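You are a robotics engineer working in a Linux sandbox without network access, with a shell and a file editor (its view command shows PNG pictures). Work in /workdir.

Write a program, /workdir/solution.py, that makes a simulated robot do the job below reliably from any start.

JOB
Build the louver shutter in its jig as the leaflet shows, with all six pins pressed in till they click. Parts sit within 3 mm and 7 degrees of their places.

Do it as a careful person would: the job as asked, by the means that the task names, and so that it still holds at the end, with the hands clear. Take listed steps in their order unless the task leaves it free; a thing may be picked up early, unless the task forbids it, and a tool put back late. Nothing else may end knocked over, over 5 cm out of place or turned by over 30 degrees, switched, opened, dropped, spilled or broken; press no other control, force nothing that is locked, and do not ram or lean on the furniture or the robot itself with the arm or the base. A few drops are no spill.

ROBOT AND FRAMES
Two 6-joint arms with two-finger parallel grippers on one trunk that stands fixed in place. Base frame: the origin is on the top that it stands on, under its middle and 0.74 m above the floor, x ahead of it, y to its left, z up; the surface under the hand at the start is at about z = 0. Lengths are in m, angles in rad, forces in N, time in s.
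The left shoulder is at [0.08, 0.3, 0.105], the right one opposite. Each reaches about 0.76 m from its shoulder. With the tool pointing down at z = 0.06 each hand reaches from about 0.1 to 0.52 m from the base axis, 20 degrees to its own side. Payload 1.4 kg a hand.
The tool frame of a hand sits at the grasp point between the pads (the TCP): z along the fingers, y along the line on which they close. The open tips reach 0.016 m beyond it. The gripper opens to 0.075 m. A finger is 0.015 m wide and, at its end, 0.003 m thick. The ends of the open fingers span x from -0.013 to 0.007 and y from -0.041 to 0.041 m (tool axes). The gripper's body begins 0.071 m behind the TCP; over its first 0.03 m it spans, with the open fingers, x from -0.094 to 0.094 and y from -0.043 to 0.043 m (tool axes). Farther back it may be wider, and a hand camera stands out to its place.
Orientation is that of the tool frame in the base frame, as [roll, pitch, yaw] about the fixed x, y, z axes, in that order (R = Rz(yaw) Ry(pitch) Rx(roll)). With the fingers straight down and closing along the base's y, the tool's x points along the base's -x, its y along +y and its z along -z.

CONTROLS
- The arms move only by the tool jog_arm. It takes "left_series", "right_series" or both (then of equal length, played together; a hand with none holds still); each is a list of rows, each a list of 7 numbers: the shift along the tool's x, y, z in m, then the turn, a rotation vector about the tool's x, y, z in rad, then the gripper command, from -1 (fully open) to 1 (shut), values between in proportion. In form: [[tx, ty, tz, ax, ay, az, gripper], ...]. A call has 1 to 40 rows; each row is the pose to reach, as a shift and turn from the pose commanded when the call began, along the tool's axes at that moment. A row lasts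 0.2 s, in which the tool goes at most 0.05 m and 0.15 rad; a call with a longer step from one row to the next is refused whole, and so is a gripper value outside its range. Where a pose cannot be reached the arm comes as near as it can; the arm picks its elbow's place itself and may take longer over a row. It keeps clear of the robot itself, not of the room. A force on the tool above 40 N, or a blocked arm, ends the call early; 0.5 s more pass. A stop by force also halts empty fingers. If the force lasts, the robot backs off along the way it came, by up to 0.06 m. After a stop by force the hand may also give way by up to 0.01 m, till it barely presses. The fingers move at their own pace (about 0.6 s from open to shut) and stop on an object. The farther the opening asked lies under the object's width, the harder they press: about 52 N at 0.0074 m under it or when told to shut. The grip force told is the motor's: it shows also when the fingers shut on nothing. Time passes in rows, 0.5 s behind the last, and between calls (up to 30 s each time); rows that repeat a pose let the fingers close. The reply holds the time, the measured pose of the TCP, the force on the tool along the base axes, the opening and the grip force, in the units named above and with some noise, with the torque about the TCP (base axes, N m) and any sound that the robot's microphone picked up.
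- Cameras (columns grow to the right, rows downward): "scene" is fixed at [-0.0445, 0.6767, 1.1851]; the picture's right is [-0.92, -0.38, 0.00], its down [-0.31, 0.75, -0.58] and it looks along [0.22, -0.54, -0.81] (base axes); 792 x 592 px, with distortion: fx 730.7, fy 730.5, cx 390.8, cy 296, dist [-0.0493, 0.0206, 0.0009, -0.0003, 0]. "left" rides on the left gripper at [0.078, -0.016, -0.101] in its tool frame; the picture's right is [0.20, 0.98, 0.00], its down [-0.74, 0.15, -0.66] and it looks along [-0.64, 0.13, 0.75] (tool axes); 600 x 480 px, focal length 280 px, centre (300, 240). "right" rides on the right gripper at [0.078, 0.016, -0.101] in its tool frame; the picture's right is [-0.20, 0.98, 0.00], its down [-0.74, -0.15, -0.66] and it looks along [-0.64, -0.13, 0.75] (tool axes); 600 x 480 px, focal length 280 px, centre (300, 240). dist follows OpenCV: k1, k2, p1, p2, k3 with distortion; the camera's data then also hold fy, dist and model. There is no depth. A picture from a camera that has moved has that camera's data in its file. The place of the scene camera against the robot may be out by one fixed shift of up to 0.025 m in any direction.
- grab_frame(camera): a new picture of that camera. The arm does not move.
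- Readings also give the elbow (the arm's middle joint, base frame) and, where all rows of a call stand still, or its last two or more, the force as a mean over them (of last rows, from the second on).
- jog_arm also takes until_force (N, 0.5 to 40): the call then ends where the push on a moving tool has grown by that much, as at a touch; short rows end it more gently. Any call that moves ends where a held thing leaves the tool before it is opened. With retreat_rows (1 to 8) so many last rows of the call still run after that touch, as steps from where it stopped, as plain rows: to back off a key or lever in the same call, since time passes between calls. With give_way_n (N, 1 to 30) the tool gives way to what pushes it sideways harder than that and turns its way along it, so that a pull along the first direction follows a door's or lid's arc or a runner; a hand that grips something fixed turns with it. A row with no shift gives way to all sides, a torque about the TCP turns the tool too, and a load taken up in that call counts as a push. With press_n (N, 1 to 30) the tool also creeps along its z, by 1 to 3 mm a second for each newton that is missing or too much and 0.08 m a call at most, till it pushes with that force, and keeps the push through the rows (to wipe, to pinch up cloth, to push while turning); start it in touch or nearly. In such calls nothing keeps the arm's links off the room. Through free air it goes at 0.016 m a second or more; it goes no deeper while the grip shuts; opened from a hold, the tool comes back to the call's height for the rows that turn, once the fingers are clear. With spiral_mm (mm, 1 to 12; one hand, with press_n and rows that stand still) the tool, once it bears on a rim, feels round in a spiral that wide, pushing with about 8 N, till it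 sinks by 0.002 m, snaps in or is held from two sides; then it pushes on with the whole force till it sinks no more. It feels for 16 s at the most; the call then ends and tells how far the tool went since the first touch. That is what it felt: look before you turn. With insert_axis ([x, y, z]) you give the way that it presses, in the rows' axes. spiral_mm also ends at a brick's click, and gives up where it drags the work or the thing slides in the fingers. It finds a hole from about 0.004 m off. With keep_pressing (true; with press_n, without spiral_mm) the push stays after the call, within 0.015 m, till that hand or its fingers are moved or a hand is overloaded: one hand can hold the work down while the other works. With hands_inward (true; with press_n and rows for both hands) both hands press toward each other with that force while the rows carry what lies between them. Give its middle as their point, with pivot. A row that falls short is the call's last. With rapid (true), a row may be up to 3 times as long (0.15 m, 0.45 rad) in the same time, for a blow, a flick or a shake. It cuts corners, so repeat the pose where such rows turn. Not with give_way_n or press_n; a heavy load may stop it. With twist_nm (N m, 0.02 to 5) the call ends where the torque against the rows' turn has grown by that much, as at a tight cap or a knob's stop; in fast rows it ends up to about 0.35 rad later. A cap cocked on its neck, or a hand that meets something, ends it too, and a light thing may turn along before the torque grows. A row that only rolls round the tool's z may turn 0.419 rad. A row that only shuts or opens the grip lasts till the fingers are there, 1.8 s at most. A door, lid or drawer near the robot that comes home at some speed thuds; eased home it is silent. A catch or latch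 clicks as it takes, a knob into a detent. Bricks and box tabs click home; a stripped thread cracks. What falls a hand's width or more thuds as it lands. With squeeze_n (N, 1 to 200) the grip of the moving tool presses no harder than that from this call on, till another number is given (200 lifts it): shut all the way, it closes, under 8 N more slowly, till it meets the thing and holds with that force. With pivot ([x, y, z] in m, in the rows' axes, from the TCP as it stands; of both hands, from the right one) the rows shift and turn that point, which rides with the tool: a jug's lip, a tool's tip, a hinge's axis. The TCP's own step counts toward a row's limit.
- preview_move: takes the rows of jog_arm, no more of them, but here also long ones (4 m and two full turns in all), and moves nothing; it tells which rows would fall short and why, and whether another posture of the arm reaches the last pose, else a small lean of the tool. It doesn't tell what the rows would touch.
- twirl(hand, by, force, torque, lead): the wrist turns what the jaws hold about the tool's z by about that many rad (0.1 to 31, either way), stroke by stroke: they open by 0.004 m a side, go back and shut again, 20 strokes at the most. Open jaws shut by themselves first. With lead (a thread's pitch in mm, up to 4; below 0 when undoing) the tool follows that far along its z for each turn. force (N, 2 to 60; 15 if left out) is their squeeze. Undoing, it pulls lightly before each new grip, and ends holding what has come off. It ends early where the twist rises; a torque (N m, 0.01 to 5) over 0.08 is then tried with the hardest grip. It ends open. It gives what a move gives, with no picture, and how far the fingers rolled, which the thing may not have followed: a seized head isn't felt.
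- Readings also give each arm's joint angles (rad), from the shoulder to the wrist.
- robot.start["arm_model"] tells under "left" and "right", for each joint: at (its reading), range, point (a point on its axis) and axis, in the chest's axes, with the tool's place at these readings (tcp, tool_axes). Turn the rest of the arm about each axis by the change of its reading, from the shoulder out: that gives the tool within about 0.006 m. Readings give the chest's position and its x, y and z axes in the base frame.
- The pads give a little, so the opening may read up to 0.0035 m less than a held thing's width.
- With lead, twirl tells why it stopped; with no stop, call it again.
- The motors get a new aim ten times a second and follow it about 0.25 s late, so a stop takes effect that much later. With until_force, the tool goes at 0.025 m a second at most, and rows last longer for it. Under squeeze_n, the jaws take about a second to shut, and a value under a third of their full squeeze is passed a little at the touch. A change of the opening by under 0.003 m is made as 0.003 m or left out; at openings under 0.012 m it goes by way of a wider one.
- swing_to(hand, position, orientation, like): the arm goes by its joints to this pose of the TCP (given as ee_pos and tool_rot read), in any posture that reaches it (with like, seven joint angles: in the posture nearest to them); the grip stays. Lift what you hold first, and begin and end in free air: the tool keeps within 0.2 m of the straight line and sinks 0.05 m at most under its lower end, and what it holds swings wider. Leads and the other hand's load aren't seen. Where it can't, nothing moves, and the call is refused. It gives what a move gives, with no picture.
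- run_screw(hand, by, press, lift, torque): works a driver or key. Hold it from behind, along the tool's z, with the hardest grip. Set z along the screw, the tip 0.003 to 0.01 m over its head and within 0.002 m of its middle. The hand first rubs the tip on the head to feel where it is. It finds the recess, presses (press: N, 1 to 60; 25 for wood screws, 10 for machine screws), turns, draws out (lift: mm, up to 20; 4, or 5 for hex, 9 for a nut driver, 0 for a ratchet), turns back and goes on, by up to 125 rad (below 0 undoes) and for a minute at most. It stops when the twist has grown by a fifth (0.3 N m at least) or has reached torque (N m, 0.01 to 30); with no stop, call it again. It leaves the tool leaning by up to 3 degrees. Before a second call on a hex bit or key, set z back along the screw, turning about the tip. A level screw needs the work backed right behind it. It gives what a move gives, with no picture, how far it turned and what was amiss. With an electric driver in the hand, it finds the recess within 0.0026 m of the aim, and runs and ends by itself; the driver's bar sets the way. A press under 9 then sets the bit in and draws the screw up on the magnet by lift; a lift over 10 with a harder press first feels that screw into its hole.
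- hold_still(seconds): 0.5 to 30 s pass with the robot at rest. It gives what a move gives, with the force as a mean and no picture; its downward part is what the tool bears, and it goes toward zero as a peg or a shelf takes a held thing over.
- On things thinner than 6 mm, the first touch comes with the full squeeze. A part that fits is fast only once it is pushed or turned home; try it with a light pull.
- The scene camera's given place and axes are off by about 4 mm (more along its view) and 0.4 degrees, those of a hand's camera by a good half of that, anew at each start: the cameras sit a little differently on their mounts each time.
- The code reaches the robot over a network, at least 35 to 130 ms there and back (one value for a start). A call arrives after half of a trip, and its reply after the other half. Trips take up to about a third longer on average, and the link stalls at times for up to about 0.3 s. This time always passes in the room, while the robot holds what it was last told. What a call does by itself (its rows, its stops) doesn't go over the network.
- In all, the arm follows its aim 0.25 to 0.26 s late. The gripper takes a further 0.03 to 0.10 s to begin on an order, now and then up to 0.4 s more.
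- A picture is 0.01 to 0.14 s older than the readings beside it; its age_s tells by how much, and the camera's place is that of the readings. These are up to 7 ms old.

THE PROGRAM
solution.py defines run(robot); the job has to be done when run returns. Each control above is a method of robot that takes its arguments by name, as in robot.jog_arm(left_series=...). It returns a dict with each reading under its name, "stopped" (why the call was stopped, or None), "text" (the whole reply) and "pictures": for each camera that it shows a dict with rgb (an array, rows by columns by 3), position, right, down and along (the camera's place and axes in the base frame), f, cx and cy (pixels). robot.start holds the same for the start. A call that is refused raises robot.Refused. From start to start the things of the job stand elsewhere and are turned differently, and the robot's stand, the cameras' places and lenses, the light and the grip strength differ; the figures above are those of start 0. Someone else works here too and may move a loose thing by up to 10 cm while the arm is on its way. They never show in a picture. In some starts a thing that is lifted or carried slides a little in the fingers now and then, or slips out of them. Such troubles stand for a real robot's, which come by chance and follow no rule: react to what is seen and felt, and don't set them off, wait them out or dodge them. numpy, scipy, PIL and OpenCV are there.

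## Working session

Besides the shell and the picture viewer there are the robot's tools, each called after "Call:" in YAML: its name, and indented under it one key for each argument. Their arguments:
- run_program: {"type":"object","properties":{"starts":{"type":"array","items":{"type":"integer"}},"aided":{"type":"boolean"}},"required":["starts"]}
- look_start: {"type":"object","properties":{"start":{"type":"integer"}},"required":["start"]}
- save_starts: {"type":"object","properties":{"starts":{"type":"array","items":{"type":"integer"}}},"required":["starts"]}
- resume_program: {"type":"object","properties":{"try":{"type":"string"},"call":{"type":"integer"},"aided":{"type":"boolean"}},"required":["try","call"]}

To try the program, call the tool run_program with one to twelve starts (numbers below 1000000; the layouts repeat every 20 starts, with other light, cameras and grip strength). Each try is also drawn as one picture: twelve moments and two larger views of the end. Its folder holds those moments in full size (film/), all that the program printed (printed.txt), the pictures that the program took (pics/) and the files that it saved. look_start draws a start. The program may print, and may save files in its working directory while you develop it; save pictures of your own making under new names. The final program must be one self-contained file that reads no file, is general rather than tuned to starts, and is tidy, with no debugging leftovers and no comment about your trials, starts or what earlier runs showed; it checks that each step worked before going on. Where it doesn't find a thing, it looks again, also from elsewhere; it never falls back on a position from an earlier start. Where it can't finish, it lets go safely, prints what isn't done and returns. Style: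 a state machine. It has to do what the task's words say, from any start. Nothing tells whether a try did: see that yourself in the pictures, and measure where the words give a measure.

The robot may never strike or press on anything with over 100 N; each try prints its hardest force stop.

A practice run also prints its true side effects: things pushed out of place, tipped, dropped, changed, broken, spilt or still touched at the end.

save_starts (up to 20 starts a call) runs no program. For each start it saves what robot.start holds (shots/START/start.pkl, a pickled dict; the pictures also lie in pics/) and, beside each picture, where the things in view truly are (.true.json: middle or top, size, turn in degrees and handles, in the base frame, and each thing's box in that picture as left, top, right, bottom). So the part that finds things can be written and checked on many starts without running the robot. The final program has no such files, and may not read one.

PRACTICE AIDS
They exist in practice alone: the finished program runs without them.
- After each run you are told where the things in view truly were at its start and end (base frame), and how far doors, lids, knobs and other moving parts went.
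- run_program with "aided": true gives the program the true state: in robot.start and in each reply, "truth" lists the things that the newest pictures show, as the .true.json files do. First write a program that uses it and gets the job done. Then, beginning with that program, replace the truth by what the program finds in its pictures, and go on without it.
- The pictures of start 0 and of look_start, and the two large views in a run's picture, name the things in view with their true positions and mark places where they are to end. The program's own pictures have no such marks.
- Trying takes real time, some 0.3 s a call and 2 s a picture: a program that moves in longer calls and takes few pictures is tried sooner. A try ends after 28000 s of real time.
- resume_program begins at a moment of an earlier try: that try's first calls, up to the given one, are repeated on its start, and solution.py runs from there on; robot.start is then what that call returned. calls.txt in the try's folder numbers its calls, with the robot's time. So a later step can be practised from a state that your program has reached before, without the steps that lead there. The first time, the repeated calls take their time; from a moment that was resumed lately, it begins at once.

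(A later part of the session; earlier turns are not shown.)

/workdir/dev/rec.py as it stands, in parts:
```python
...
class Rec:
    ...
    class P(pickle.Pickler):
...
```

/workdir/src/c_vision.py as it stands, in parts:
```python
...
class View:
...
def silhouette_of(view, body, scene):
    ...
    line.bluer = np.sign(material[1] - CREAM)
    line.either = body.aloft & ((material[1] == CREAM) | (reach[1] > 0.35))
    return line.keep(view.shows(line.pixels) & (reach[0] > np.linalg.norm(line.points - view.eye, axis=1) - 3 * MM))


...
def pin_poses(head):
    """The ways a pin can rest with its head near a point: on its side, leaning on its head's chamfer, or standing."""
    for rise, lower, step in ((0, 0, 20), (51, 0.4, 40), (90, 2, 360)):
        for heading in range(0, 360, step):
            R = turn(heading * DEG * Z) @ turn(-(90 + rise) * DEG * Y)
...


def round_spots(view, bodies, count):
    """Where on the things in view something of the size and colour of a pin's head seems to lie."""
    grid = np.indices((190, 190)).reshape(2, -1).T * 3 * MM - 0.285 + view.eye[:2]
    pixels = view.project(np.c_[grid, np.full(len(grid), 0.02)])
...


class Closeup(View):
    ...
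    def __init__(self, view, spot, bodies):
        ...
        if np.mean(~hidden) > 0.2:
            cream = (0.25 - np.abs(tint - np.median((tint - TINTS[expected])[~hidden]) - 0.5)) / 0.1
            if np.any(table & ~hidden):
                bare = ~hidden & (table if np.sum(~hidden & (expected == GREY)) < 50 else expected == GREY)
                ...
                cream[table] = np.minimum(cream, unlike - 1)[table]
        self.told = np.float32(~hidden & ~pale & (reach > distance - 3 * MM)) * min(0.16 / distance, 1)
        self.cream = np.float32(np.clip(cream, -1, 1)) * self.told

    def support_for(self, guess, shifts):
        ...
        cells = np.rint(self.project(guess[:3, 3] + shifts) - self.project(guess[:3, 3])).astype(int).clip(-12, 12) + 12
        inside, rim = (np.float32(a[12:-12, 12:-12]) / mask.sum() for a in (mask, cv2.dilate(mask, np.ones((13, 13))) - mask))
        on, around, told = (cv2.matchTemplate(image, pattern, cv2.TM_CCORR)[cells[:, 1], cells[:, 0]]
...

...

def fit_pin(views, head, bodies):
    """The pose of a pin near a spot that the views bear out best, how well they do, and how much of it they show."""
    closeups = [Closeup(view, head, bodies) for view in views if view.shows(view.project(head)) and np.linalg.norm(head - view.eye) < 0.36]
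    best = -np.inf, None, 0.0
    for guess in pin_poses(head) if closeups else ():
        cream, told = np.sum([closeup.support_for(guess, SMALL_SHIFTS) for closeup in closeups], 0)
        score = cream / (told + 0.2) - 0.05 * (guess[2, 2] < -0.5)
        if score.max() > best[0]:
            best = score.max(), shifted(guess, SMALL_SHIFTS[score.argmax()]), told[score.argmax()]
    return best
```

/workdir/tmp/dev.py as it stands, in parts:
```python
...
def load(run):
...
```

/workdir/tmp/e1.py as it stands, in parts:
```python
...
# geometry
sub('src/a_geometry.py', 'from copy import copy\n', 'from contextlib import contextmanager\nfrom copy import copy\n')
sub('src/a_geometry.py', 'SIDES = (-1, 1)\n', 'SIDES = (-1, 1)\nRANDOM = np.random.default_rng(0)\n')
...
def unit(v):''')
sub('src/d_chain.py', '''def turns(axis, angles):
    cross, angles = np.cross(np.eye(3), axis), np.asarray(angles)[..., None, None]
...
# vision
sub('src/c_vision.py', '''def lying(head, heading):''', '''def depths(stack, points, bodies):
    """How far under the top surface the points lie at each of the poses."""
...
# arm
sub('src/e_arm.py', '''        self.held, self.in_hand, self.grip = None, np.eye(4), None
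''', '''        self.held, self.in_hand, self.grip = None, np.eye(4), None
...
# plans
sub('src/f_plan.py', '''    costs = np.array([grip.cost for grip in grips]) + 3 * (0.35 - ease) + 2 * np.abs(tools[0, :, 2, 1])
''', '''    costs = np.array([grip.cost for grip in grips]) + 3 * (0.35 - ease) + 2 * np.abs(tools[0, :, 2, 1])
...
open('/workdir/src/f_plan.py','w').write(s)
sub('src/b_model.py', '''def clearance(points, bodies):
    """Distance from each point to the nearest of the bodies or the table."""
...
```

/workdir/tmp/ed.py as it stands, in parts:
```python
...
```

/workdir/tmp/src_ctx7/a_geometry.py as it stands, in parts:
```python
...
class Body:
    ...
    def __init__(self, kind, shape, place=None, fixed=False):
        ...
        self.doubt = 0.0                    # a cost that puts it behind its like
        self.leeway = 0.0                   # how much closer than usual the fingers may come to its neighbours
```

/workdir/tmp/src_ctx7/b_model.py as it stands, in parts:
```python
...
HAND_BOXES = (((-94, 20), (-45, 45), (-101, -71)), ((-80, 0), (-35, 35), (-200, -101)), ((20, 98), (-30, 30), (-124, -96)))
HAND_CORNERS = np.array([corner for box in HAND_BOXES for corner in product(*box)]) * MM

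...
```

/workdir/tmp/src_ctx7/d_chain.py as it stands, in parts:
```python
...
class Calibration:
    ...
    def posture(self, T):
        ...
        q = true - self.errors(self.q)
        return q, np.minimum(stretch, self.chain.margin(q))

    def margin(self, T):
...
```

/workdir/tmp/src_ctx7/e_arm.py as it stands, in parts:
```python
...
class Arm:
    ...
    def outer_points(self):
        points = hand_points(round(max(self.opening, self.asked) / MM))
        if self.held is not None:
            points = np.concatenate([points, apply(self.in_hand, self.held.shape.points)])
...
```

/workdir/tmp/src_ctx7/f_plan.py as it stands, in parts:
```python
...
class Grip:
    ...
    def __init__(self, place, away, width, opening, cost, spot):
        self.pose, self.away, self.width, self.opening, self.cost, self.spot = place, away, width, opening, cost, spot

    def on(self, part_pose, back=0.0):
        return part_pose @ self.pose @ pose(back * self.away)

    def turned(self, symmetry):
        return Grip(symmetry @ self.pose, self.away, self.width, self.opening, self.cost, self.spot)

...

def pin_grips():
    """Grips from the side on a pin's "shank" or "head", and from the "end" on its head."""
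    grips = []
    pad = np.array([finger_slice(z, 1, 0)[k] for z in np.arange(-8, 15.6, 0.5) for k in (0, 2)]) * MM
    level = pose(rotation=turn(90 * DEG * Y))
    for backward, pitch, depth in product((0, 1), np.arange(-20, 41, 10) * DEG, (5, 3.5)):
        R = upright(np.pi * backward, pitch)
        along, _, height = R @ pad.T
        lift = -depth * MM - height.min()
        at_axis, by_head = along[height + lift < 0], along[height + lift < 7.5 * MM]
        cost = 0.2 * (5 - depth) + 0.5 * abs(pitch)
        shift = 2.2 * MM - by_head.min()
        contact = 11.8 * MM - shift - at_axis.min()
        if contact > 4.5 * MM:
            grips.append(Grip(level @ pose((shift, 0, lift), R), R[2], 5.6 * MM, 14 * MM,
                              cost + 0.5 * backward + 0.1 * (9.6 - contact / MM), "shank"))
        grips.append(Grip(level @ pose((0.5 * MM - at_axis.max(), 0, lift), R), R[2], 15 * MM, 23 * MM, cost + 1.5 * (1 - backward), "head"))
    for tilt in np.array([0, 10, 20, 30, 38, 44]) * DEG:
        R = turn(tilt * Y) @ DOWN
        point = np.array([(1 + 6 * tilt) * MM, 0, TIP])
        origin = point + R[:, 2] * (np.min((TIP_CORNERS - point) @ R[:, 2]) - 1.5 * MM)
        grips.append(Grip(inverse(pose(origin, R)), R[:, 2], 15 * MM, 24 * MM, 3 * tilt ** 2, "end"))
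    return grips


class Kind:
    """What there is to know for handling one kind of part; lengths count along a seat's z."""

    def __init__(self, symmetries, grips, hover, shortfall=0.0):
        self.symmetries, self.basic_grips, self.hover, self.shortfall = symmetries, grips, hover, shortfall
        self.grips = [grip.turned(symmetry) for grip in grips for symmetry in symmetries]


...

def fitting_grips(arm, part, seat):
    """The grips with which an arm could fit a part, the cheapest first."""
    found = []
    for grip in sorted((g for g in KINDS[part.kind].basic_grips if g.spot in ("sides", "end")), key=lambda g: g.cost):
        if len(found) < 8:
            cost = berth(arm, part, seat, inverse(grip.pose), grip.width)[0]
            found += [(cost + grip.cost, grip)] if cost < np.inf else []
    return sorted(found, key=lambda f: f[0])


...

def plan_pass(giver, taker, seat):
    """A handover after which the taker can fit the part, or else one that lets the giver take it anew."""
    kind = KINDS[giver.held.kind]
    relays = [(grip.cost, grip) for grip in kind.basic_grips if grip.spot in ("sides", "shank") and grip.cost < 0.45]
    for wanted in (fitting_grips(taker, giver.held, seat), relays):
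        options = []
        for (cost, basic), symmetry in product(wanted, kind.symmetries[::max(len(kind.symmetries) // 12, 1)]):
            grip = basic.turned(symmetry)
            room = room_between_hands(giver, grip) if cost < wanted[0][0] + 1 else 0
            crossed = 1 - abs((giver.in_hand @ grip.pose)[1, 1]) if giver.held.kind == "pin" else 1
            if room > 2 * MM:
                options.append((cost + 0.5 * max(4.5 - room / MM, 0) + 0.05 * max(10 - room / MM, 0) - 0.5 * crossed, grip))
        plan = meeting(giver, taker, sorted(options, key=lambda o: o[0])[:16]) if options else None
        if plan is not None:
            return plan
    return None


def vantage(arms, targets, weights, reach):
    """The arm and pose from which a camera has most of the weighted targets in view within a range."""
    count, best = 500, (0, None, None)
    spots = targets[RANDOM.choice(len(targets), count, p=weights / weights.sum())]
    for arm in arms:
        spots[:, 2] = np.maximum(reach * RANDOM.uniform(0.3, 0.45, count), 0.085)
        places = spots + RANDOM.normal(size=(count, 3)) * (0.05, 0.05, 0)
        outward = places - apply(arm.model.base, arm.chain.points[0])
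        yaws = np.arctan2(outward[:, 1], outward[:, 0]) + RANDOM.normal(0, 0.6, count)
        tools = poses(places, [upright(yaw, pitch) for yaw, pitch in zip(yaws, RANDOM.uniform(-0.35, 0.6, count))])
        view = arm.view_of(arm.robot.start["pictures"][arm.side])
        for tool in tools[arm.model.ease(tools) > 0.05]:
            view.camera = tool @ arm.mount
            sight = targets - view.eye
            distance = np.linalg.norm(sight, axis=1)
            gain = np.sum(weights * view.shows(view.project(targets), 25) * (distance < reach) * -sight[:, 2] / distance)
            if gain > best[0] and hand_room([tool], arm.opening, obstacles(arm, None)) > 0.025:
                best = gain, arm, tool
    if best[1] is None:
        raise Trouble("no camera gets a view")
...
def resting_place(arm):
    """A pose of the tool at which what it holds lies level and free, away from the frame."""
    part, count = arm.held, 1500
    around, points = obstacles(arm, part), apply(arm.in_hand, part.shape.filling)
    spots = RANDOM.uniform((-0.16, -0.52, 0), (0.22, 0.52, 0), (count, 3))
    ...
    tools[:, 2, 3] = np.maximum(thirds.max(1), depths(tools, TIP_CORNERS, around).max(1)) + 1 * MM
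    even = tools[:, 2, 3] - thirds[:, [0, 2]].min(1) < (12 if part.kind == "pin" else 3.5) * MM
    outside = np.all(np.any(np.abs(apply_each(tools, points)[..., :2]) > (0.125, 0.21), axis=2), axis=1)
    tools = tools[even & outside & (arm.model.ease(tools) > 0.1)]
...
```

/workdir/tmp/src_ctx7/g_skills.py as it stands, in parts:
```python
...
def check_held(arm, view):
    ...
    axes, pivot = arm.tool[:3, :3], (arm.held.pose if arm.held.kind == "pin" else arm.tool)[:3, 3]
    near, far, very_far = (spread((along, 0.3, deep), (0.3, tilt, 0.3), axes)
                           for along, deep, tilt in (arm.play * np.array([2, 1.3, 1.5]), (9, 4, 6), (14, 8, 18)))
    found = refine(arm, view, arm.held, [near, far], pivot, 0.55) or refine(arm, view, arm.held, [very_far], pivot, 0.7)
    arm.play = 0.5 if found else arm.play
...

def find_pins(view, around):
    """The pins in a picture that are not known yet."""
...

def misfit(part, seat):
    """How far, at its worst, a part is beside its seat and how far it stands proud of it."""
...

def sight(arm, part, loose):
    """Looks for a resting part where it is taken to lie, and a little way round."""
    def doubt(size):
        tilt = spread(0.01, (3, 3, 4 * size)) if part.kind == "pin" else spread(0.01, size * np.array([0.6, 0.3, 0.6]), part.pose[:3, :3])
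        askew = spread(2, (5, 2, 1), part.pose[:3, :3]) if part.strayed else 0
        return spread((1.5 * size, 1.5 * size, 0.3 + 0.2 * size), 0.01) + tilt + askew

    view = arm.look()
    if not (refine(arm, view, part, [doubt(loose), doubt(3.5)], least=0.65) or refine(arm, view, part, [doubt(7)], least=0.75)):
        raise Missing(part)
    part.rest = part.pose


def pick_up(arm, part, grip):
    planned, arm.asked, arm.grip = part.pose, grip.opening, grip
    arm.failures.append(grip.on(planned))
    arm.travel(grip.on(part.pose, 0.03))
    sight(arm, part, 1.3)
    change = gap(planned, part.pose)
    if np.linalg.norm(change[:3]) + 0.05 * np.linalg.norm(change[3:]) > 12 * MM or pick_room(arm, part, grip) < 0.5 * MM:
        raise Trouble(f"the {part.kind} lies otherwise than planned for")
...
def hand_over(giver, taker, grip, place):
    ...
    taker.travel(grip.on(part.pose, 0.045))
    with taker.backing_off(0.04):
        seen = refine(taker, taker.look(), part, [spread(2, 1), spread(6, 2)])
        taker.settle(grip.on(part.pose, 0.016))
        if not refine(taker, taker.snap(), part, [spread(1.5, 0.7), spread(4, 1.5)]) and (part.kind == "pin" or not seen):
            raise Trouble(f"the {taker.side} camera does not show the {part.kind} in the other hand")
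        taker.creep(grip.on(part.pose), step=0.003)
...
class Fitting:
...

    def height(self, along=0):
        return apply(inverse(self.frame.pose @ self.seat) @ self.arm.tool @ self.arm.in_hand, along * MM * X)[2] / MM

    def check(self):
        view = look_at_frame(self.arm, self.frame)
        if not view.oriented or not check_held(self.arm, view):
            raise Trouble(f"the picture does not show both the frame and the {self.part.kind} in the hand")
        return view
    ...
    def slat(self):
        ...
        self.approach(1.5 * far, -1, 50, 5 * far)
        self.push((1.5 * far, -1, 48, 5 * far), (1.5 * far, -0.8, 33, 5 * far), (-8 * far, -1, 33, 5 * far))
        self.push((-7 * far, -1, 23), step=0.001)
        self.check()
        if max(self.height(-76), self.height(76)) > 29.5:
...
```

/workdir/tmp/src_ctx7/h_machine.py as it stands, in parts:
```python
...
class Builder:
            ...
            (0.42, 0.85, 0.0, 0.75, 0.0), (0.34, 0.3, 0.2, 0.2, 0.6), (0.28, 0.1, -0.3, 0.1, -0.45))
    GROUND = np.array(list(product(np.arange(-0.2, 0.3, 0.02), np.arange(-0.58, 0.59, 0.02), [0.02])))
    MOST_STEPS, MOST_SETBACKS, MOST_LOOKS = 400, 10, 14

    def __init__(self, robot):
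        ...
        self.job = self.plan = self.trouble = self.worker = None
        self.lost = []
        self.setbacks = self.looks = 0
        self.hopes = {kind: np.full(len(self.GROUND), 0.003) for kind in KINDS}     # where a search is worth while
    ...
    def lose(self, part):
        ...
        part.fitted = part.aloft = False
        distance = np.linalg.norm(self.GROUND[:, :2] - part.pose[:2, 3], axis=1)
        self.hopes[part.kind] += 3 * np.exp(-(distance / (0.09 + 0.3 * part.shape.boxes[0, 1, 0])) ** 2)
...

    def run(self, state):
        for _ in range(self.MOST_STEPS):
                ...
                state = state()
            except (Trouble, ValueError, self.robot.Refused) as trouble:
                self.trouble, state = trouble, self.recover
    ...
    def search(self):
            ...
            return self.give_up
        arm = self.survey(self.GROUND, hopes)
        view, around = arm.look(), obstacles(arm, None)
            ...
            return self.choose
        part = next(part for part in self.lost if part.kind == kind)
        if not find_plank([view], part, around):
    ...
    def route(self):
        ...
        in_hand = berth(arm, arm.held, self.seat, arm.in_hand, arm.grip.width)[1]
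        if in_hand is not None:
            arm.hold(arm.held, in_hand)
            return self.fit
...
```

```bash
cd /workdir/tmp; export OMP_NUM_THREADS=1; cat > e2.py <<'EOF'
from ed import sub
sub('src/c_vision.py','np.float32(a[12:-12, 12:-12]) / mask.sum() for','np.float32(a[12:-12, 12:-12] / mask.sum()) for')
sub('src/c_vision.py','''np.float32(~hidden & ~pale & (reach > distance - 3 * MM)) * min(0.16 / distance, 1)''','''np.float32((~hidden & ~pale & (reach > distance - 3 * MM)) * min(0.16 / distance, 1))''')
EOF
python e2.py; (python d2.py 0 1 5 > o1.txt &  python d2.py 6 7 9 > o2.txt; wait); cat o1.txt o2.txt
```

```text
== start 0 2.9 s/view
0.75 3.2 [ 197 -472    8] h-160 r-0  ::  98 0.68 0.8  h-160 r-0 | 92 0.65 0.7  h-160 r-0 | 88 0.65 0.6  h-160 r-0 | 86 0.60 0.6  h-160 r-0 5
0.73 2.3 [ 170 -413   20] h-140 r-0  ::  86 0.60 0.7  h-140 r-0 | 84 0.61 0.6  h-140 r-0 | 92 0.69 0.8  h-140 r-0 | 94 0.39 0.2  h-40 r-0 4
0.63 2.4 [ -64 -479    8] h-20 r-0  ::  98 0.42 0.5  h-20 r-0 | 90 0.51 0.6  h-20 r-0 | 94 0.69 0.8  h-20 r-0 | 84 0.46 0.6  h-120 r-0 4
0.59 1.2 [ 228 -369   20] h160 r-0  ::  86 0.54 0.5  h160 r-0 | 92 0.51 0.7  h160 r-0 2
0.54 1.4 [   8 -220   20] h-20 r-0  ::  96 0.47 0.7  h-20 r-0 | 90 0.54 0.7  h-20 r-0 2
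0.49 2.1 [  90 -220   20] h160 r-0  ::  90 0.47 0.6  h160 r-0 | 96 0.59 0.8  h160 r-0 | 86 0.26 0.7  h160 r-0 3
== start 1 2.2 s/view
0.72 2.1 [ -37 -468    8] h20 r-0  ::  91 0.67 0.8  h20 r-0 | 81 0.66 0.8  h20 r-0 | 85 0.51 0.5  h20 r-0 3
0.67 1.7 [ 229 -416   20] h-80 r-0  ::  85 0.65 1.0  h-80 r-0 | 95 0.60 0.7  h-80 r-0 2
0.65 2.0 [  28 -479    8] h-20 r-0  ::  95 0.54 0.7  h-20 r-0 | 91 0.62 0.7  h-20 r-0 | 85 0.48 0.6  h-20 r-0 3
0.63 2.1 [ 104 -448   20] h60 r-0  ::  85 0.54 0.7  h60 r-0 | 83 0.58 0.6  h80 r-0 | 95 0.53 0.9  h60 r-0 3
0.63 1.9 [ 181 -460    5] h-0 r90  ::  83 0.42 0.4  h-0 r90 | 85 0.56 0.7  h100 r-0 | 95 0.58 0.7  h-0 r90 3
0.44 1.6 [ 219 -233   19] h160 r-0  ::  83 0.61 0.8  h160 r-0 | 89 0.21 0.7  h140 r-0 2
0.33 1.2 [ 106 -453    7] h120 r51  ::  95 0.55 0.5  h120 r51 1
0.26 0.5 [-209 -447    8] h20 r-0  ::  87 0.26 0.5  h20 r-0 1
0.24 1.2 [ 100 -452    7] h-0 r51  ::  85 0.56 0.4  h80 r-0 1
0.17 2.3 [ 181 -452   20] h-100 r-0  ::  83 0.39 0.6  h20 r-0 1
-0.13 1.3 [  99 -465    8] h40 r-0  ::  83 0.59 0.4  h60 r-0 1
== start 5 2.4 s/view
0.64 2.9 [  97 -437   20] h-0 r-0  ::  71 0.49 0.7  h-0 r-0 | 77 0.62 0.8  h-0 r-0 | 65 0.52 0.6  h-0 r-0 | 67 0.61 0.8  h-0 r-0 4
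0.63 1.5 [ 185 -442   19] h140 r-0  ::  77 0.62 0.7  h140 r-0 | 71 0.53 0.7  h140 r-0 2
0.60 1.8 [  21 -468    8] h-0 r-0  ::  71 0.52 0.7  h-0 r-0 | 79 0.49 0.6  h-0 r-0 2
0.56 1.9 [ 198 -221   20] h-60 r-0  ::  67 0.41 0.7  h-60 r-0 | 69 0.45 0.5  h-80 r-0 | 75 0.58 0.8  h-60 r-0 3
0.55 1.0 [  88 -226   20] h-0 r-0  ::  69 0.40 0.2  h-80 r-0 | 75 0.52 0.8  h-0 r-0 2
0.45 1.7 [ 215 -305   20] h-0 r-0  ::  67 0.48 0.5  h-0 r-0 | 77 0.40 0.5  h-160 r51 | 69 0.28 0.3  h180 r-0 3
== start 6 2.4 s/view
0.75 2.0 [ -33 -441   20] h60 r-0  ::  68 0.61 0.8  h60 r-0 | 72 0.67 0.7  h60 r-0 | 64 0.65 0.5  h60 r-0 3
0.74 1.8 [ 141 -485    8] h-120 r-0  ::  66 0.67 0.7  h-120 r-0 | 74 0.66 0.7  h-120 r-0 | 68 0.52 0.5  h-120 r-0 3
0.71 2.2 [  70 -450   19] h60 r-0  ::  66 0.66 0.8  h60 r-0 | 64 0.54 0.6  h60 r-0 | 74 0.42 0.8  h60 r-0 3
0.68 2.1 [ 226 -417   20] h80 r-0  ::  66 0.62 0.7  h80 r-0 | 78 0.51 0.5  h80 r-0 | 74 0.38 0.4  h80 r-0 | 70 0.59 0.9  h80 r-0 4
0.45 1.6 [  71 -457    8] h100 r-0  ::  66 0.65 0.7  h120 r51 | 74 0.57 0.6  h120 r51 | 64 0.57 0.4  h60 r-0 3
0.44 1.9 [ 251 -348    7] h-0 r51  ::  74 0.43 0.6  h-0 r-0 | 78 0.41 0.5  h-20 r-0 | 70 0.44 0.7  h-0 r-0 3
0.07 1.0 [ -32 -452    8] h40 r-0  ::  64 0.42 0.2  h80 r51 1
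== start 7 2.6 s/view
0.73 1.3 [ 158 -443   20] h20 r-0  ::  71 0.63 0.5  h20 r-0 | 67 0.60 0.8  h20 r-0 2
0.73 2.0 [ 123 -420   20] h-60 r-0  ::  65 0.60 0.5  h-60 r-0 | 71 0.62 0.7  h-60 r-0 | 67 0.62 0.8  h-60 r-0 3
0.70 2.3 [ 257 -311    8] h-120 r-0  ::  75 0.56 0.7  h-120 r-0 | 71 0.57 0.6  h-120 r-0 | 79 0.62 0.4  h-120 r-0 3
0.70 2.6 [   4 -435   20] h20 r-0  ::  73 0.58 0.7  h40 r-0 | 71 0.56 0.5  h20 r-0 | 69 0.61 0.6  h20 r-0 3
0.62 2.3 [ 234 -353   20] h20 r-0  ::  71 0.45 0.2  h20 r-0 | 65 0.51 0.5  h20 r-0 | 67 0.47 0.7  h-0 r90 | 75 0.57 0.8  h20 r-0 4
0.41 0.3 [ 163 -450    8] h100 r-0  ::  67 0.40 0.3  h20 r-0 1
0.38 1.2 [ 107 -229   20] h-80 r-0  ::  65 0.49 0.7  h-100 r-0 | 79 0.22 0.5  h-80 r-0 2
0.36 0.9 [ 240 -355    7] h40 r51  ::  75 0.52 0.4  h20 r-0 | 67 0.47 0.4  h20 r-0 2
0.22 1.1 [ 248 -352    8] h120 r-0  ::  65 0.39 0.4  h20 r-0 1
0.15 1.8 [  12 -428   20] h-120 r-0  ::  71 0.28 0.4  h-120 r-0 1
0.01 0.9 [  18 -413   51] h160 r-0  ::  71 0.49 0.4  h120 r-0 1
== start 9 2.2 s/view
0.80 2.0 [ 161 -449   20] h120 r-0  ::  69 0.66 0.5  h120 r-0 | 79 0.56 0.5  h120 r-0 | 71 0.70 0.9  h120 r-0 3
0.77 2.1 [ -13 -434   20] h-80 r-0  ::  79 0.70 0.8  h-80 r-0 | 77 0.63 0.6  h-80 r-0 | 69 0.68 0.7  h-80 r-0 3
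0.68 1.9 [  97 -269   19] h-60 r-0  ::  75 0.64 0.9  h-60 r-0 | 67 0.64 0.7  h-60 r-0 2
0.65 2.6 [ -50 -468    8] h160 r-0  ::  69 0.53 0.6  h160 r-0 | 79 0.65 0.7  h160 r-0 | 73 0.50 0.7  h160 r-0 | 77 0.45 0.6  h160 r-0 4
0.63 1.3 [ 268 -281    8] h20 r-0  ::  81 0.54 0.6  h20 r-0 | 71 0.56 0.7  h20 r-0 2
0.51 1.3 [ 190 -236   20] h100 r-0  ::  75 0.42 0.7  h100 r-0 | 67 0.49 0.6  h100 r-0 2
0.50 1.2 [ 163 -455    7] h80 r51  ::  71 0.64 0.6  h80 r51 1
0.29 1.1 [ 170 -452    8] h180 r-0  ::  79 0.48 0.3  h160 r-0 1
```

```bash
cd /workdir/tmp; export OMP_NUM_THREADS=1; cat > e2.py <<'EOF'
from ed import sub
V='src/c_vision.py'
sub(V,'''    """The ways a pin can rest with its head near a point: on its side, leaning on its head's chamfer, or standing."""
    for rise, lower, step in ((0, 0, 20), (51, 0.4, 40), (90, 2, 360)):
''','''    """The ways a pin can rest with its head near a point: on its side, propped up, on its head's chamfer, or standing."""
    for rise, lower, step in ((0, 0, 15), (25, -0.5, 30), (51, 0.4, 30), (90, 2, 360)):
''')
sub(V,'''def round_spots(view, bodies, count):
    """Where on the things in view something of the size and colour of a pin's head seems to lie."""
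''','''def head_of(pin):
    return np.r_[apply(pin.pose, 5 * MM * Z)[:2], apply(pin.pose, PIN.points)[:, 2].min() + 7.5 * MM]


def round_spots(view, bodies, count=12):
    """Where on the things in view something of the size and colour of a pin's head seems to lie."""
    bodies = [body for body in bodies if body.kind != "pin" or body.fitted]
''')
sub(V,'''            cream = (0.25 - np.abs(tint - np.median((tint - TINTS[expected])[~hidden]) - 0.5)) / 0.1
''','''            cream = (0.3 - np.abs(tint - np.median((tint - TINTS[expected])[~hidden]) - 0.47)) / 0.1
''')
s=open('/workdir/'+V).read(); i=s.index('def fit_pin(')
s=s[:i]+'''def fit_pin(views, head, bodies):
    """How well the views bear out a pin near a spot, and its pose. The last view is the newest and counts most."""
    shifts = SMALL_SHIFTS[clearance(head + SMALL_SHIFTS, [body for body in bodies if body.kind != "pin"], table=False) > 6 * MM]
    closeups = [Closeup(view, head, bodies) for view in views
                if view is views[-1] or view.shows(view.project(head)) and np.linalg.norm(head - view.eye) < 0.36]
    best = -1.0, None
    for guess in pin_poses(head) if len(shifts) else ():
        cream, told = np.transpose([closeup.support_for(guess, shifts) for closeup in closeups], (1, 0, 2))
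        together = np.minimum(cream.sum(0) / (told.sum(0) + 0.2), 0.2 + (cream[-1] + 0.3) / (told[-1] + 0.3))
        score = np.maximum(together, cream[-1] / (told[-1] + 0.2) - 0.15) - 0.05 * (guess[2, 2] < -0.3)
        if score.max() > best[0]:
            best = score.max(), shifted(guess, shifts[score.argmax()])
    return best
'''
open('/workdir/'+V,'w').write(s)
sub(V,'''    line.either = body.aloft & ((material[1] == CREAM) | (reach[1] > 0.35))
''','''    line.either[:] = body.aloft
''')

sub('src/a_geometry.py','''        self.leeway = 0.0 ''','''        self.views = []                     # the pictures by which a pin was found
        self.leeway = 0.0 ''')

G='src/g_skills.py'
s=open('/workdir/'+G).read(); i=s.index('def find_pins('); j=s.index('def misfit(')
s=s[:i]+'''def find_pins(views, heads, around):
    """The pins that the views show near the given spots; each explains its part of the pictures, the clearest first."""
    pins = []
    for (score, found), head in sorted(((fit_pin(views, head, around), head) for head in heads), key=lambda fit: -fit[0][0]):
        if score > 0.3 and any(np.linalg.norm(head - head_of(pin)) < 0.05 for pin in pins):
            score, found = fit_pin(views, head, around + pins)
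        if score > 0.3:
            pin = Body("pin", PIN, found)
            pin.doubt, pin.views = 3 * max(0.65 - score, 0), views
            tilt = 2 if found[2, 2] > -0.3 else 7
            match = locate_body(views[-1], pin, around + pins, spread((0.8, 0.8, 0.5), (tilt, tilt, 5)), head)
            if match.share > 0.65 and match.count > 25:
                pin.pose = match.motion @ found
            pins.append(pin)
    return pins


'''+s[j:]
i=s.index('def sight('); j=s.index('def pick_up(')
s=s[:i]+'''def sight(arm, part, loose):
    """Looks for a resting part where it is taken to lie, and a little way round."""
    def doubt(size):
        askew = spread(2, (5, 2, 1), part.pose[:3, :3]) if part.strayed else 0
        return spread((1.5 * size, 1.5 * size, 0.3 + 0.2 * size), 0.01) + spread(0.01, size * np.array([0.6, 0.3, 0.6]), part.pose[:3, :3]) + askew

    view = arm.look()
    if part.kind == "pin":
        around, head = obstacles(arm, part), head_of(part)
        heads = [head] + [spot for spot in round_spots(view, around) if np.linalg.norm(spot - head) < 0.025 * loose]
        found = find_pins(part.views + [view], heads, around)
        if not found:
            raise Missing(part)
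        part.pose, part.views = found[0].pose, found[0].views[-4:]
    elif not (refine(arm, view, part, [doubt(loose), doubt(3.5)], least=0.65) or refine(arm, view, part, [doubt(7)], least=0.75)):
        raise Missing(part)
    part.rest = part.pose


'''+s[j:]
open('/workdir/'+G,'w').write(s)
sub(G,'''    near, far, very_far = (spread((along, 0.3, deep), (0.3, tilt, 0.3), axes)
                           for along, deep, tilt in (arm.play * np.array([2, 1.3, 1.5]), (9, 4, 6), (14, 8, 18)))
''','''    sizes = np.array([arm.play * np.array([2, 1.3, 1.5]), (9, 4, 6), (14, 8, 18)])
    if arm.held.kind == "slat" and arm.grip.spot == "sides":
        sizes[:2, 1] = np.minimum(sizes[:2, 1], 0.8)        # seen edge-on, it hardly shows how deep it is held
    near, far, very_far = (spread((along, 0.3, deep), (0.3, tilt, 0.3), axes) for along, deep, tilt in sizes)
''')
sub(G,'''    with taker.backing_off(0.04):
        seen = refine(taker, taker.look(), part, [spread(2, 1), spread(6, 2)])
        taker.settle(grip.on(part.pose, 0.016))
        if not refine(taker, taker.snap(), part, [spread(1.5, 0.7), spread(4, 1.5)]) and (part.kind == "pin" or not seen):
''','''
    def spot(view, *sizes):
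        ray = unit(part.pose[:3, 3] - view.eye)
        axes = np.linalg.svd(ray[None])[2].T
        return refine(taker, view, part, [spread((min(size, 1.5) if part.kind == "pin" else size, size, size), size / 2.5, axes) for size in sizes])

    with taker.backing_off(0.04):
        seen = spot(taker.look(), 2, 6)
        taker.settle(grip.on(part.pose, 0.016))
        if not spot(taker.snap(), 1.5, 4) and not seen:
''')
sub(G,'''        if not view.oriented or not check_held(self.arm, view):
''','''        if not view.oriented or not (check_held(self.arm, view) or self.part.kind == "pin"):
''')
sub(G,'''    def height(self, along=0):
        return apply(inverse(self.frame.pose @ self.seat) @ self.arm.tool @ self.arm.in_hand, along * MM * X)[2] / MM
''','''    def offset(self, along=0):
        return apply(inverse(self.frame.pose @ self.seat) @ self.arm.tool @ self.arm.in_hand, along * MM * X) / MM

    def height(self, along=0):
        return self.offset(along)[2]
''')
sub(G,'''        self.push((1.5 * far, -1, 48, 5 * far), (1.5 * far, -0.8, 33, 5 * far), (-8 * far, -1, 33, 5 * far))
        self.push((-7 * far, -1, 23), step=0.001)
''','''        for start, depth in ((48, 33), (35, 27)):
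            self.push((1.5 * far, -1, start, 5 * far), (1.5 * far, -0.8, depth, 5 * far), (-8 * far, -1, depth, 5 * far))
            if self.offset()[0] * far > -6.3:
                break                                       # the groove's back holds it
        self.push((-7 * far, -1, depth - 10), step=0.001)
''')

F='src/f_plan.py'
s=open('/workdir/'+F).read(); i=s.index('def pin_grips('); j=s.index('class Kind')
s=s[:i]+'''def pin_grips():
    """Grips on a pin's "shank", from its side or its point, on its "head" from the side, and on that from the "end"."""
    grips = []

    def add_shank(place, away, cost):
        grips.extend(Grip(place, away, 5.6 * MM, opening * MM, cost + extra, "shank") for opening, extra in ((21, 0), (14, 0.3)))

    pad = np.array([finger_slice(z, 1, 0)[k] for z in np.arange(-8, 15.6, 0.5) for k in (0, 2)]) * MM
    level = pose(rotation=turn(90 * DEG * Y))
    for backward, pitch, depth in product((0, 1), np.arange(-40, 41, 10) * DEG, (5, 3.5)):
        R = upright(np.pi * backward, pitch)
        along, _, height = R @ pad.T
        lift = -depth * MM - height.min()
        at_axis, by_head = along[height + lift < 0], along[height + lift < 7.5 * MM]
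        cost = 0.2 * (5 - depth) + 0.5 * abs(pitch) + 3 * max(abs(pitch) - 0.35, 0)
        shift = 3 * MM - by_head.min()
        contact = 11.8 * MM - shift - at_axis.min()
        if contact > 4.5 * MM:
            add_shank(level @ pose((shift, 0, lift), R), R[2], cost + 0.5 * backward + 0.1 * (8.8 - contact / MM))
        grips.append(Grip(level @ pose((-1.2 * MM - at_axis.max(), 0, lift), R), R[2], 15 * MM, 23 * MM, cost + 1.5 * (1 - backward), "head"))
    for tilt in np.array([0, 20, -20, 38, -38]) * DEG:
        R, point = turn(tilt * Y), np.array([(1 + 6 * tilt) * MM, 0, TIP])
        origin = point + R[:, 2] * (np.max((TIP_CORNERS - point) @ R[:, 2]) + 3 * MM)
        add_shank(inverse(pose(origin, R)), -R[:, 2], 0.2 + 0.3 * abs(tilt))
    for tilt in np.array([0, 10, 20, 30, 38, 44]) * DEG:
        R, point = turn(tilt * Y) @ DOWN, np.array([(1 + 6 * tilt) * MM, 0, TIP])
        origin = point + R[:, 2] * (np.min((TIP_CORNERS - point) @ R[:, 2]) - 1.5 * MM)
        grips.append(Grip(inverse(pose(origin, R)), R[:, 2], 15 * MM, 24 * MM, 3 * tilt ** 2, "end"))
    return grips


'''+s[j:]
i=s.index('def plan_pass('); j=s.index('def vantage(')
s=s[:i]+'''def plan_pass(giver, taker, seat):
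    """A handover after which the taker can fit the part, or else one that lets the giver take it anew."""
    kind = KINDS[giver.held.kind]
    relays = [(grip.cost, grip) for grip in kind.basic_grips if grip.spot in ("sides", "shank")]
    for wanted in (fitting_grips(taker, giver.held, seat), relays):
        options = []
        for cost, basic in sorted(wanted, key=lambda w: w[0]):
            if len(options) >= 16 and cost > min(option[0] for option in options) + 0.8:
                break
            for grip in map(basic.turned, kind.symmetries[::max(len(kind.symmetries) // 12, 1)]):
                room = room_between_hands(giver, grip) / MM
                crossed = 1 - abs((giver.in_hand @ grip.pose)[1, 1]) if giver.held.kind == "pin" else 1
                if room > 2:
                    options.append((cost + 0.5 * max(4.5 - room, 0) + 0.05 * max(10 - room, 0) + 0.5 * (1 - crossed), grip))
        options.sort(key=lambda o: o[0])
        for count in (16, 60) if options else ():
            plan = meeting(giver, taker, options[:count])
            if plan is not None:
                return plan
    return None


def in_sight(view, targets, bodies, reach):
    """How squarely from above a view shows each target within a range."""
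    sight = targets - view.eye
    distance = np.linalg.norm(sight, axis=1)
    shown = view.shows(view.project(targets), 25) & (distance < reach) & (cast(view.eye, unit(sight), bodies)[0] > distance - 12 * MM)
    return shown * -sight[:, 2] / distance


'''+s[j:]
open('/workdir/'+F,'w').write(s)
sub(F,'''def fitting_grips(arm, part, seat):
    """The grips with which an arm could fit a part, the cheapest first."""
    found = []
    for grip in sorted((g for g in KINDS[part.kind].basic_grips if g.spot in ("sides", "end")), key=lambda g: g.cost):
        if len(found) < 8:
            cost = berth(arm, part, seat, inverse(grip.pose), grip.width)[0]
            found += [(cost + grip.cost, grip)] if cost < np.inf else []
    return sorted(found, key=lambda f: f[0])
''','''def fitting_grips(arm, part, seat):
    """The grips with which an arm could fit a part, each with its cost."""
    costs = [(grip.cost + berth(arm, part, seat, inverse(grip.pose), grip.width)[0], grip) for grip in KINDS[part.kind].basic_grips if grip.final]
    return [(cost, grip) for cost, grip in costs if cost < np.inf]
''')
sub(F,'''        self.pose, self.away, self.width, self.opening, self.cost, self.spot = place, away, width, opening, cost, spot
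''','''        self.pose, self.away, self.width, self.opening, self.cost, self.spot = place, away, width, opening, cost, spot

    @property
    def final(self):
        """Whether a part can be fitted with this grip."""
        return self.spot in ("sides", "end")
''')
sub(F,'''            sight = targets - view.eye
            distance = np.linalg.norm(sight, axis=1)
            gain = np.sum(weights * view.shows(view.project(targets), 25) * (distance < reach) * -sight[:, 2] / distance)
            if gain > best[0] and hand_room([tool], arm.opening, obstacles(arm, None)) > 0.025:
                best = gain, arm, tool
''','''            if weights @ in_sight(view, targets, [], reach) > best[0] and hand_room([tool], arm.opening, around) > 0.025:
                best = max(best, (weights @ in_sight(view, targets, around, reach), arm, tool), key=lambda b: b[0])
''')
sub(F,'''    count, best = 500, (0, None, None)
''','''    count, best, around = 500, (0, None, None), obstacles(arms[0], None)
''')
sub(F,'''    part, count = arm.held, 1500
''','''    part, count = arm.held, 4000
''')
sub(F,'''    even = tools[:, 2, 3] - thirds[:, [0, 2]].min(1) < (12 if part.kind == "pin" else 3.5) * MM
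''','''    even = tools[:, 2, 3] - thirds[:, [0, 2]].min(1) < 3.5 * MM
    if part.kind == "pin":
        ground = depths(tools, (0.025 * SPINS[::4, :3, 0]) @ level + arm.in_hand[:3, 3], around)
        even = np.ptp(ground, axis=1) < 1 * MM
''')

D='src/d_chain.py'
sub(D,'''        return q, np.minimum(stretch, self.chain.margin(q))
''','''        from_wall = apply_each(T, WRIST)[..., 1].min(-1) - WALL.boxes[0, 1, 1] - 0.02
        return q, np.minimum(np.minimum(stretch, 10 * from_wall), self.chain.margin(q))
''')
sub('src/b_model.py','''HAND_CORNERS =''','''WRIST = np.array([(55 * np.cos(a), 55 * np.sin(a), -186) for a in np.arange(8) * np.pi / 4]) * MM      # with the forearm's end
HAND_CORNERS =''')
sub('src/e_arm.py','''        points = hand_points(round(max(self.opening, self.asked) / MM))
''','''        points = np.concatenate([hand_points(round(max(self.opening, self.asked) / MM)), WRIST])
''')

H='src/h_machine.py'
sub(H,'''    GROUND = np.array(list(product(np.arange(-0.2, 0.3, 0.02), np.arange(-0.58, 0.59, 0.02), [0.02])))
''','''    GROUND = np.array(list(product(np.arange(-0.2, 0.3, 0.02), np.arange(-0.58, 0.59, 0.02))))
''')
sub(H,'''        self.lost = []
''','''        self.lost, self.views = [], []
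        self.faults = Trouble, ValueError, cv2.error, robot.Refused
''')
sub(H,'''np.linalg.norm(self.GROUND[:, :2] - part.pose[:2, 3], axis=1)''','''np.linalg.norm(self.GROUND - part.pose[:2, 3], axis=1)''')
sub(H,'''except (Trouble, ValueError, self.robot.Refused) as trouble:''','''except self.faults as trouble:''',2)
s=open('/workdir/'+H).read(); i=s.index('        arm = self.survey(self.GROUND, hopes)'); j=s.index('        part = next(part for part in self.lost')
s=s[:i]+'''        around = obstacles(self.arms[0], None)
        ground = np.c_[self.GROUND, support(self.GROUND, around) + 2 * MM]
        view = self.survey(ground, hopes).look()
        hopes[in_sight(view, ground, around, 0.28) > 0] *= 0.25
        if kind == "pin":
            self.count_pins(view)
            return self.choose
'''+s[j:]
s=s.replace('''    def run(self, state):''','''    def count_pins(self, view):
        """Judges anew which pins lie where a view reaches. One is doubted where none was to be had before."""
        self.views = self.views[-9:] + [view]
        shown = [pin for pin in self.loose() if view.shows(view.project(head_of(pin)), 15) and np.linalg.norm(head_of(pin) - view.eye) < 0.3]
        self.scene[:] = [body for body in self.scene if body not in shown]
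        around = obstacles(self.arms[0], None)
        for pin in find_pins(self.views, [head_of(pin) for pin in shown] + round_spots(view, around), around):
            pin.doubt += 0.5 * sum(np.linalg.norm(gap(pin.pose, old.pose)[:3]) < 12 * MM for old in self.lost)
            self.scene.append(pin)

    def run(self, state):''')
open('/workdir/'+H,'w').write(s)
sub(H,'''        if in_hand is not None:
''','''        if in_hand is not None and arm.grip.final:
''')
EOF
python e2.py; cat > d2.py <<'EOF'
from dev import *
def desc(P): return '%s h%.0f r%.0f'%(np.round(apply(P,(0,0,5*MM))/MM).astype(int),np.degrees(np.arctan2(-P[1,2],-P[0,2])),np.degrees(np.arcsin(np.clip(-P[2,2],-1,1))))
class A: pass
for s in sys.argv[1:]:
    L,V=load(s if '_' in s else '022_start'+s); ns=[n for n,e in V.items() if e['tag'].startswith('search') and any(k=='pin' for k,_,_ in e['scene'])][:8]
    b=Builder.__new__(Builder); b.scene=[x for x in mkview(V[ns[0]])[1] if x.kind not in('pin','hand')]; a=A(); a.scene=b.scene; b.arms=[a]; b.views=[]; b.lost=[]; b.job=Job('pin',None,'')
    t=time.time(); print('== start',s)
    for n in ns:
        b.count_pins(mkview(V[n])[0]); print(n,len(b.loose()),end='; ')
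    print('%.1f s/view'%((time.time()-t)/len(ns)))
    for p in b.loose(): print('   ',desc(p.pose),'%.2f'%p.doubt)
EOF
(python d2.py 0 1 5 > o1.txt &  python d2.py 6 7 9 > o2.txt; wait); cat o1.txt o2.txt
```

```text
== start 0
84 3; 86 5; 88 5; 90 6; 92 6; 94 6; 96 6; 98 6; 6.5 s/view
    [ 228 -369   19] h167 r0 0.00
    [ 172 -415   19] h-150 r-0 0.00
    [ -64 -479    7] h-20 r-0 0.04
    [   7 -221   19] h-14 r0 0.00
    [  91 -220   19] h166 r-1 0.00
    [ 197 -471    7] h-153 r-2 0.00
== start 1
81 1; 83 4; 85 6; 87 6; 89 6; 91 6; 93 6; 95 6; 3.8 s/view
    [ 219 -235   19] h152 r0 0.00
    [ -37 -467    7] h15 r-1 0.00
    [ 228 -416   19] h-73 r-1 0.00
    [ 105 -448   19] h69 r1 0.00
    [  28 -477    7] h-29 r-1 0.00
    [ 181 -459    5] h129 r89 0.00
== start 5
65 1; 67 3; 69 4; 71 6; 73 6; 75 6; 77 6; 79 6; 3.9 s/view
    [  88 -226   19] h2 r0 0.00
    [ 199 -220   20] h-66 r0 0.00
    [ 186 -441   20] h148 r1 0.00
    [  96 -439   20] h5 r1 0.00
    [ 213 -305   19] h2 r-1 0.06
    [  20 -468    7] h-2 r-1 0.13
== start 6
64 3; 66 4; 68 5; 70 6; 72 5; 74 5; 76 5; 78 5; 4.6 s/view
    [ 226 -419   19] h84 r0 0.00
    [ -33 -441   20] h61 r-1 0.00
    [ 140 -484    7] h-118 r-0 0.00
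    [  71 -450   19] h64 r1 0.00
    [ 250 -346    8] h-7 r25 0.27
== start 7
65 3; 67 4; 69 5; 71 6; 73 6; 75 6; 77 6; 79 6; 5.3 s/view
    [ 157 -443   19] h15 r-1 0.00
    [ 122 -420   20] h-56 r-1 0.00
    [   4 -436   19] h26 r0 0.00
    [ 232 -353   19] h13 r-2 0.00
    [ 257 -311    7] h-119 r1 0.00
    [ 109 -229   19] h-90 r-0 0.00
== start 9
67 2; 69 5; 71 6; 73 6; 75 6; 77 6; 79 6; 81 6; 3.9 s/view
    [  97 -269   20] h-63 r1 0.00
    [ 191 -236   19] h102 r-0 0.08
    [ 160 -448   19] h120 r1 0.00
    [ -14 -435   19] h-76 r-1 0.00
    [ -50 -467    7] h160 r-1 0.19
    [ 267 -279    8] h13 r-1 0.00
```

```bash
cd /workdir/tmp; export OMP_NUM_THREADS=1; cat > d5.py <<'EOF'
from dev import *
def desc(P): return '%s h%.0f r%.0f'%(np.round(apply(P,(0,0,5*MM))/MM).astype(int),np.degrees(np.arctan2(-P[1,2],-P[0,2])),np.degrees(np.arcsin(np.clip(-P[2,2],-1,1))))
s=sys.argv[1]
L,V=load('022_start'+s); ns=[n for n,e in V.items() if e['tag'].startswith('search') and any(k=='pin' for k,_,_ in e['scene'])][int(sys.argv[2]):int(sys.argv[3])]
for n in ns:
    v,S=mkview(V[n]); S=[x for x in S if x.kind not in('pin','hand')]
    print(n,' ; '.join('%s %.2f'%(desc(p.pose),p.doubt) for p in find_pins([v],round_spots(v,S),S)))
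EOF
(python d5.py 6 2 30 > o1.txt &  python d5.py 9 8 36 > o2.txt; wait); cat o1.txt; echo; cat o2.txt
```

```text
68 [ -33 -441   20] h61 r-0 0.16 ; [ 140 -483    7] h-116 r0 0.41 ; [   3 -366   51] h-165 r-0 1.05
70 [ 226 -419   19] h84 r0 0.10 ; [ 250 -346    8] h-0 r22 0.31
72 [ -33 -441   19] h61 r-1 0.00
74 [ 140 -485    7] h-118 r-0 0.00 ; [  70 -455    7] h30 r51 0.14 ; [ 250 -346    8] h-7 r27 0.53 ; [  71 -450   20] h64 r1 0.88 ; [ 227 -418   19] h87 r0 0.63
76 
78 [ 226 -418   20] h90 r-0 0.27 ; [ 251 -350    7] h-0 r51 0.74
200 [ -33 -441   19] h61 r-1 0.00
202 [ -33 -441   20] h62 r-0 0.03 ; [  24 -436   19] h-28 r-1 0.05 ; [ -85 -173   55] h-90 r-1 0.28
204 [ -33 -441   19] h61 r-0 0.00 ; [  24 -436   19] h-28 r-1 0.06
206 [ 249 -344    8] h-75 r-0 0.74
214 [ -33 -441   19] h62 r-1 0.00 ; [  24 -436   19] h-27 r-0 0.00
216 [  24 -435   20] h-29 r-0 0.00 ; [ -33 -441   20] h62 r-0 0.00
218 [  24 -435   19] h-29 r-0 0.00 ; [ -33 -441   19] h62 r1 0.00 ; [ 251 -345    7] h-23 r54 0.55
220 [ -33 -441   19] h61 r0 0.00 ; [  24 -436   19] h-28 r-0 0.01
263 [ -32 -441   19] h62 r1 0.00
265 
267 [ -33 -441   19] h62 r-0 0.00 ; [ -45 -227   32] h75 r-0 0.87
269 [ -33 -441   19] h61 r0 0.01
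286 [ -17 -410   51] h15 r-0 0.98
288 
290 [ -33 -441   19] h61 r-1 0.00
292 [ -32 -441   19] h62 r1 0.00
311 [ -33 -441   19] h63 r0 0.00
313 [ -33 -441   20] h63 r-0 0.00 ; [ -20 -411   51] h165 r-0 0.98
315 [ -32 -441   19] h62 r1 0.00
317 [ -33 -441   19] h63 r-0 0.00
324 [ -33 -441   19] h62 r1 0.04
326 [ -32 -441   19] h62 r1 0.00 ; [  37 -272   20] h165 r-0 0.99

238 [ 160 -448   19] h120 r1 0.00 ; [ -51 -467    7] h162 r-0 0.45
240 [ 160 -448   19] h120 r1 0.14
242 [ 160 -448   19] h121 r1 0.00
244 [ 160 -448   19] h120 r1 0.00
306 [145  54  19] h92 r-1 0.24 ; [ 91 232  20] h-60 r-0 0.88
308 [144  54  19] h93 r0 0.00
311 [146  53  19] h90 r-1 0.50
314 
426 [ 151 -228   19] h-120 r51 0.48
428 
430 [  85 -169   55] h57 r47 0.00 ; [ 149 -230   17] h89 r89 0.00
432 
451 [  84 -174   55] h-120 r51 0.02 ; [ 151 -229   19] h-150 r51 0.58
453 [ 148 -231   20] h15 r-0 0.36
455 [  84 -171   55] h-146 r40 0.00
457 [ 149 -230   18] h87 r89 0.00
464 [ 149 -228   19] h-85 r62 0.55
466 [  84 -171   55] h-125 r40 0.00 ; [ 150 -230   17] h-152 r88 0.17
468 [  85 -171   55] h-86 r43 0.01 ; [ 150 -230   19] h-143 r50 0.30
470 
477 [ 150 -231   18] h140 r78 0.00 ; [  85 -170   54] h-69 r84 0.03
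479 [  85 -171   55] h-90 r51 0.00 ; [ 150 -230   17] h25 r89 0.06
481 [ 150 -231   19] h150 r51 0.03
483 [ -83 -170   53] h38 r84 0.00
490 [ 151 -229   19] h-150 r51 0.49
492 
494 [  84 -171   55] h-123 r49 0.00 ; [ 151 -230   20] h45 r-0 0.39
496 
```

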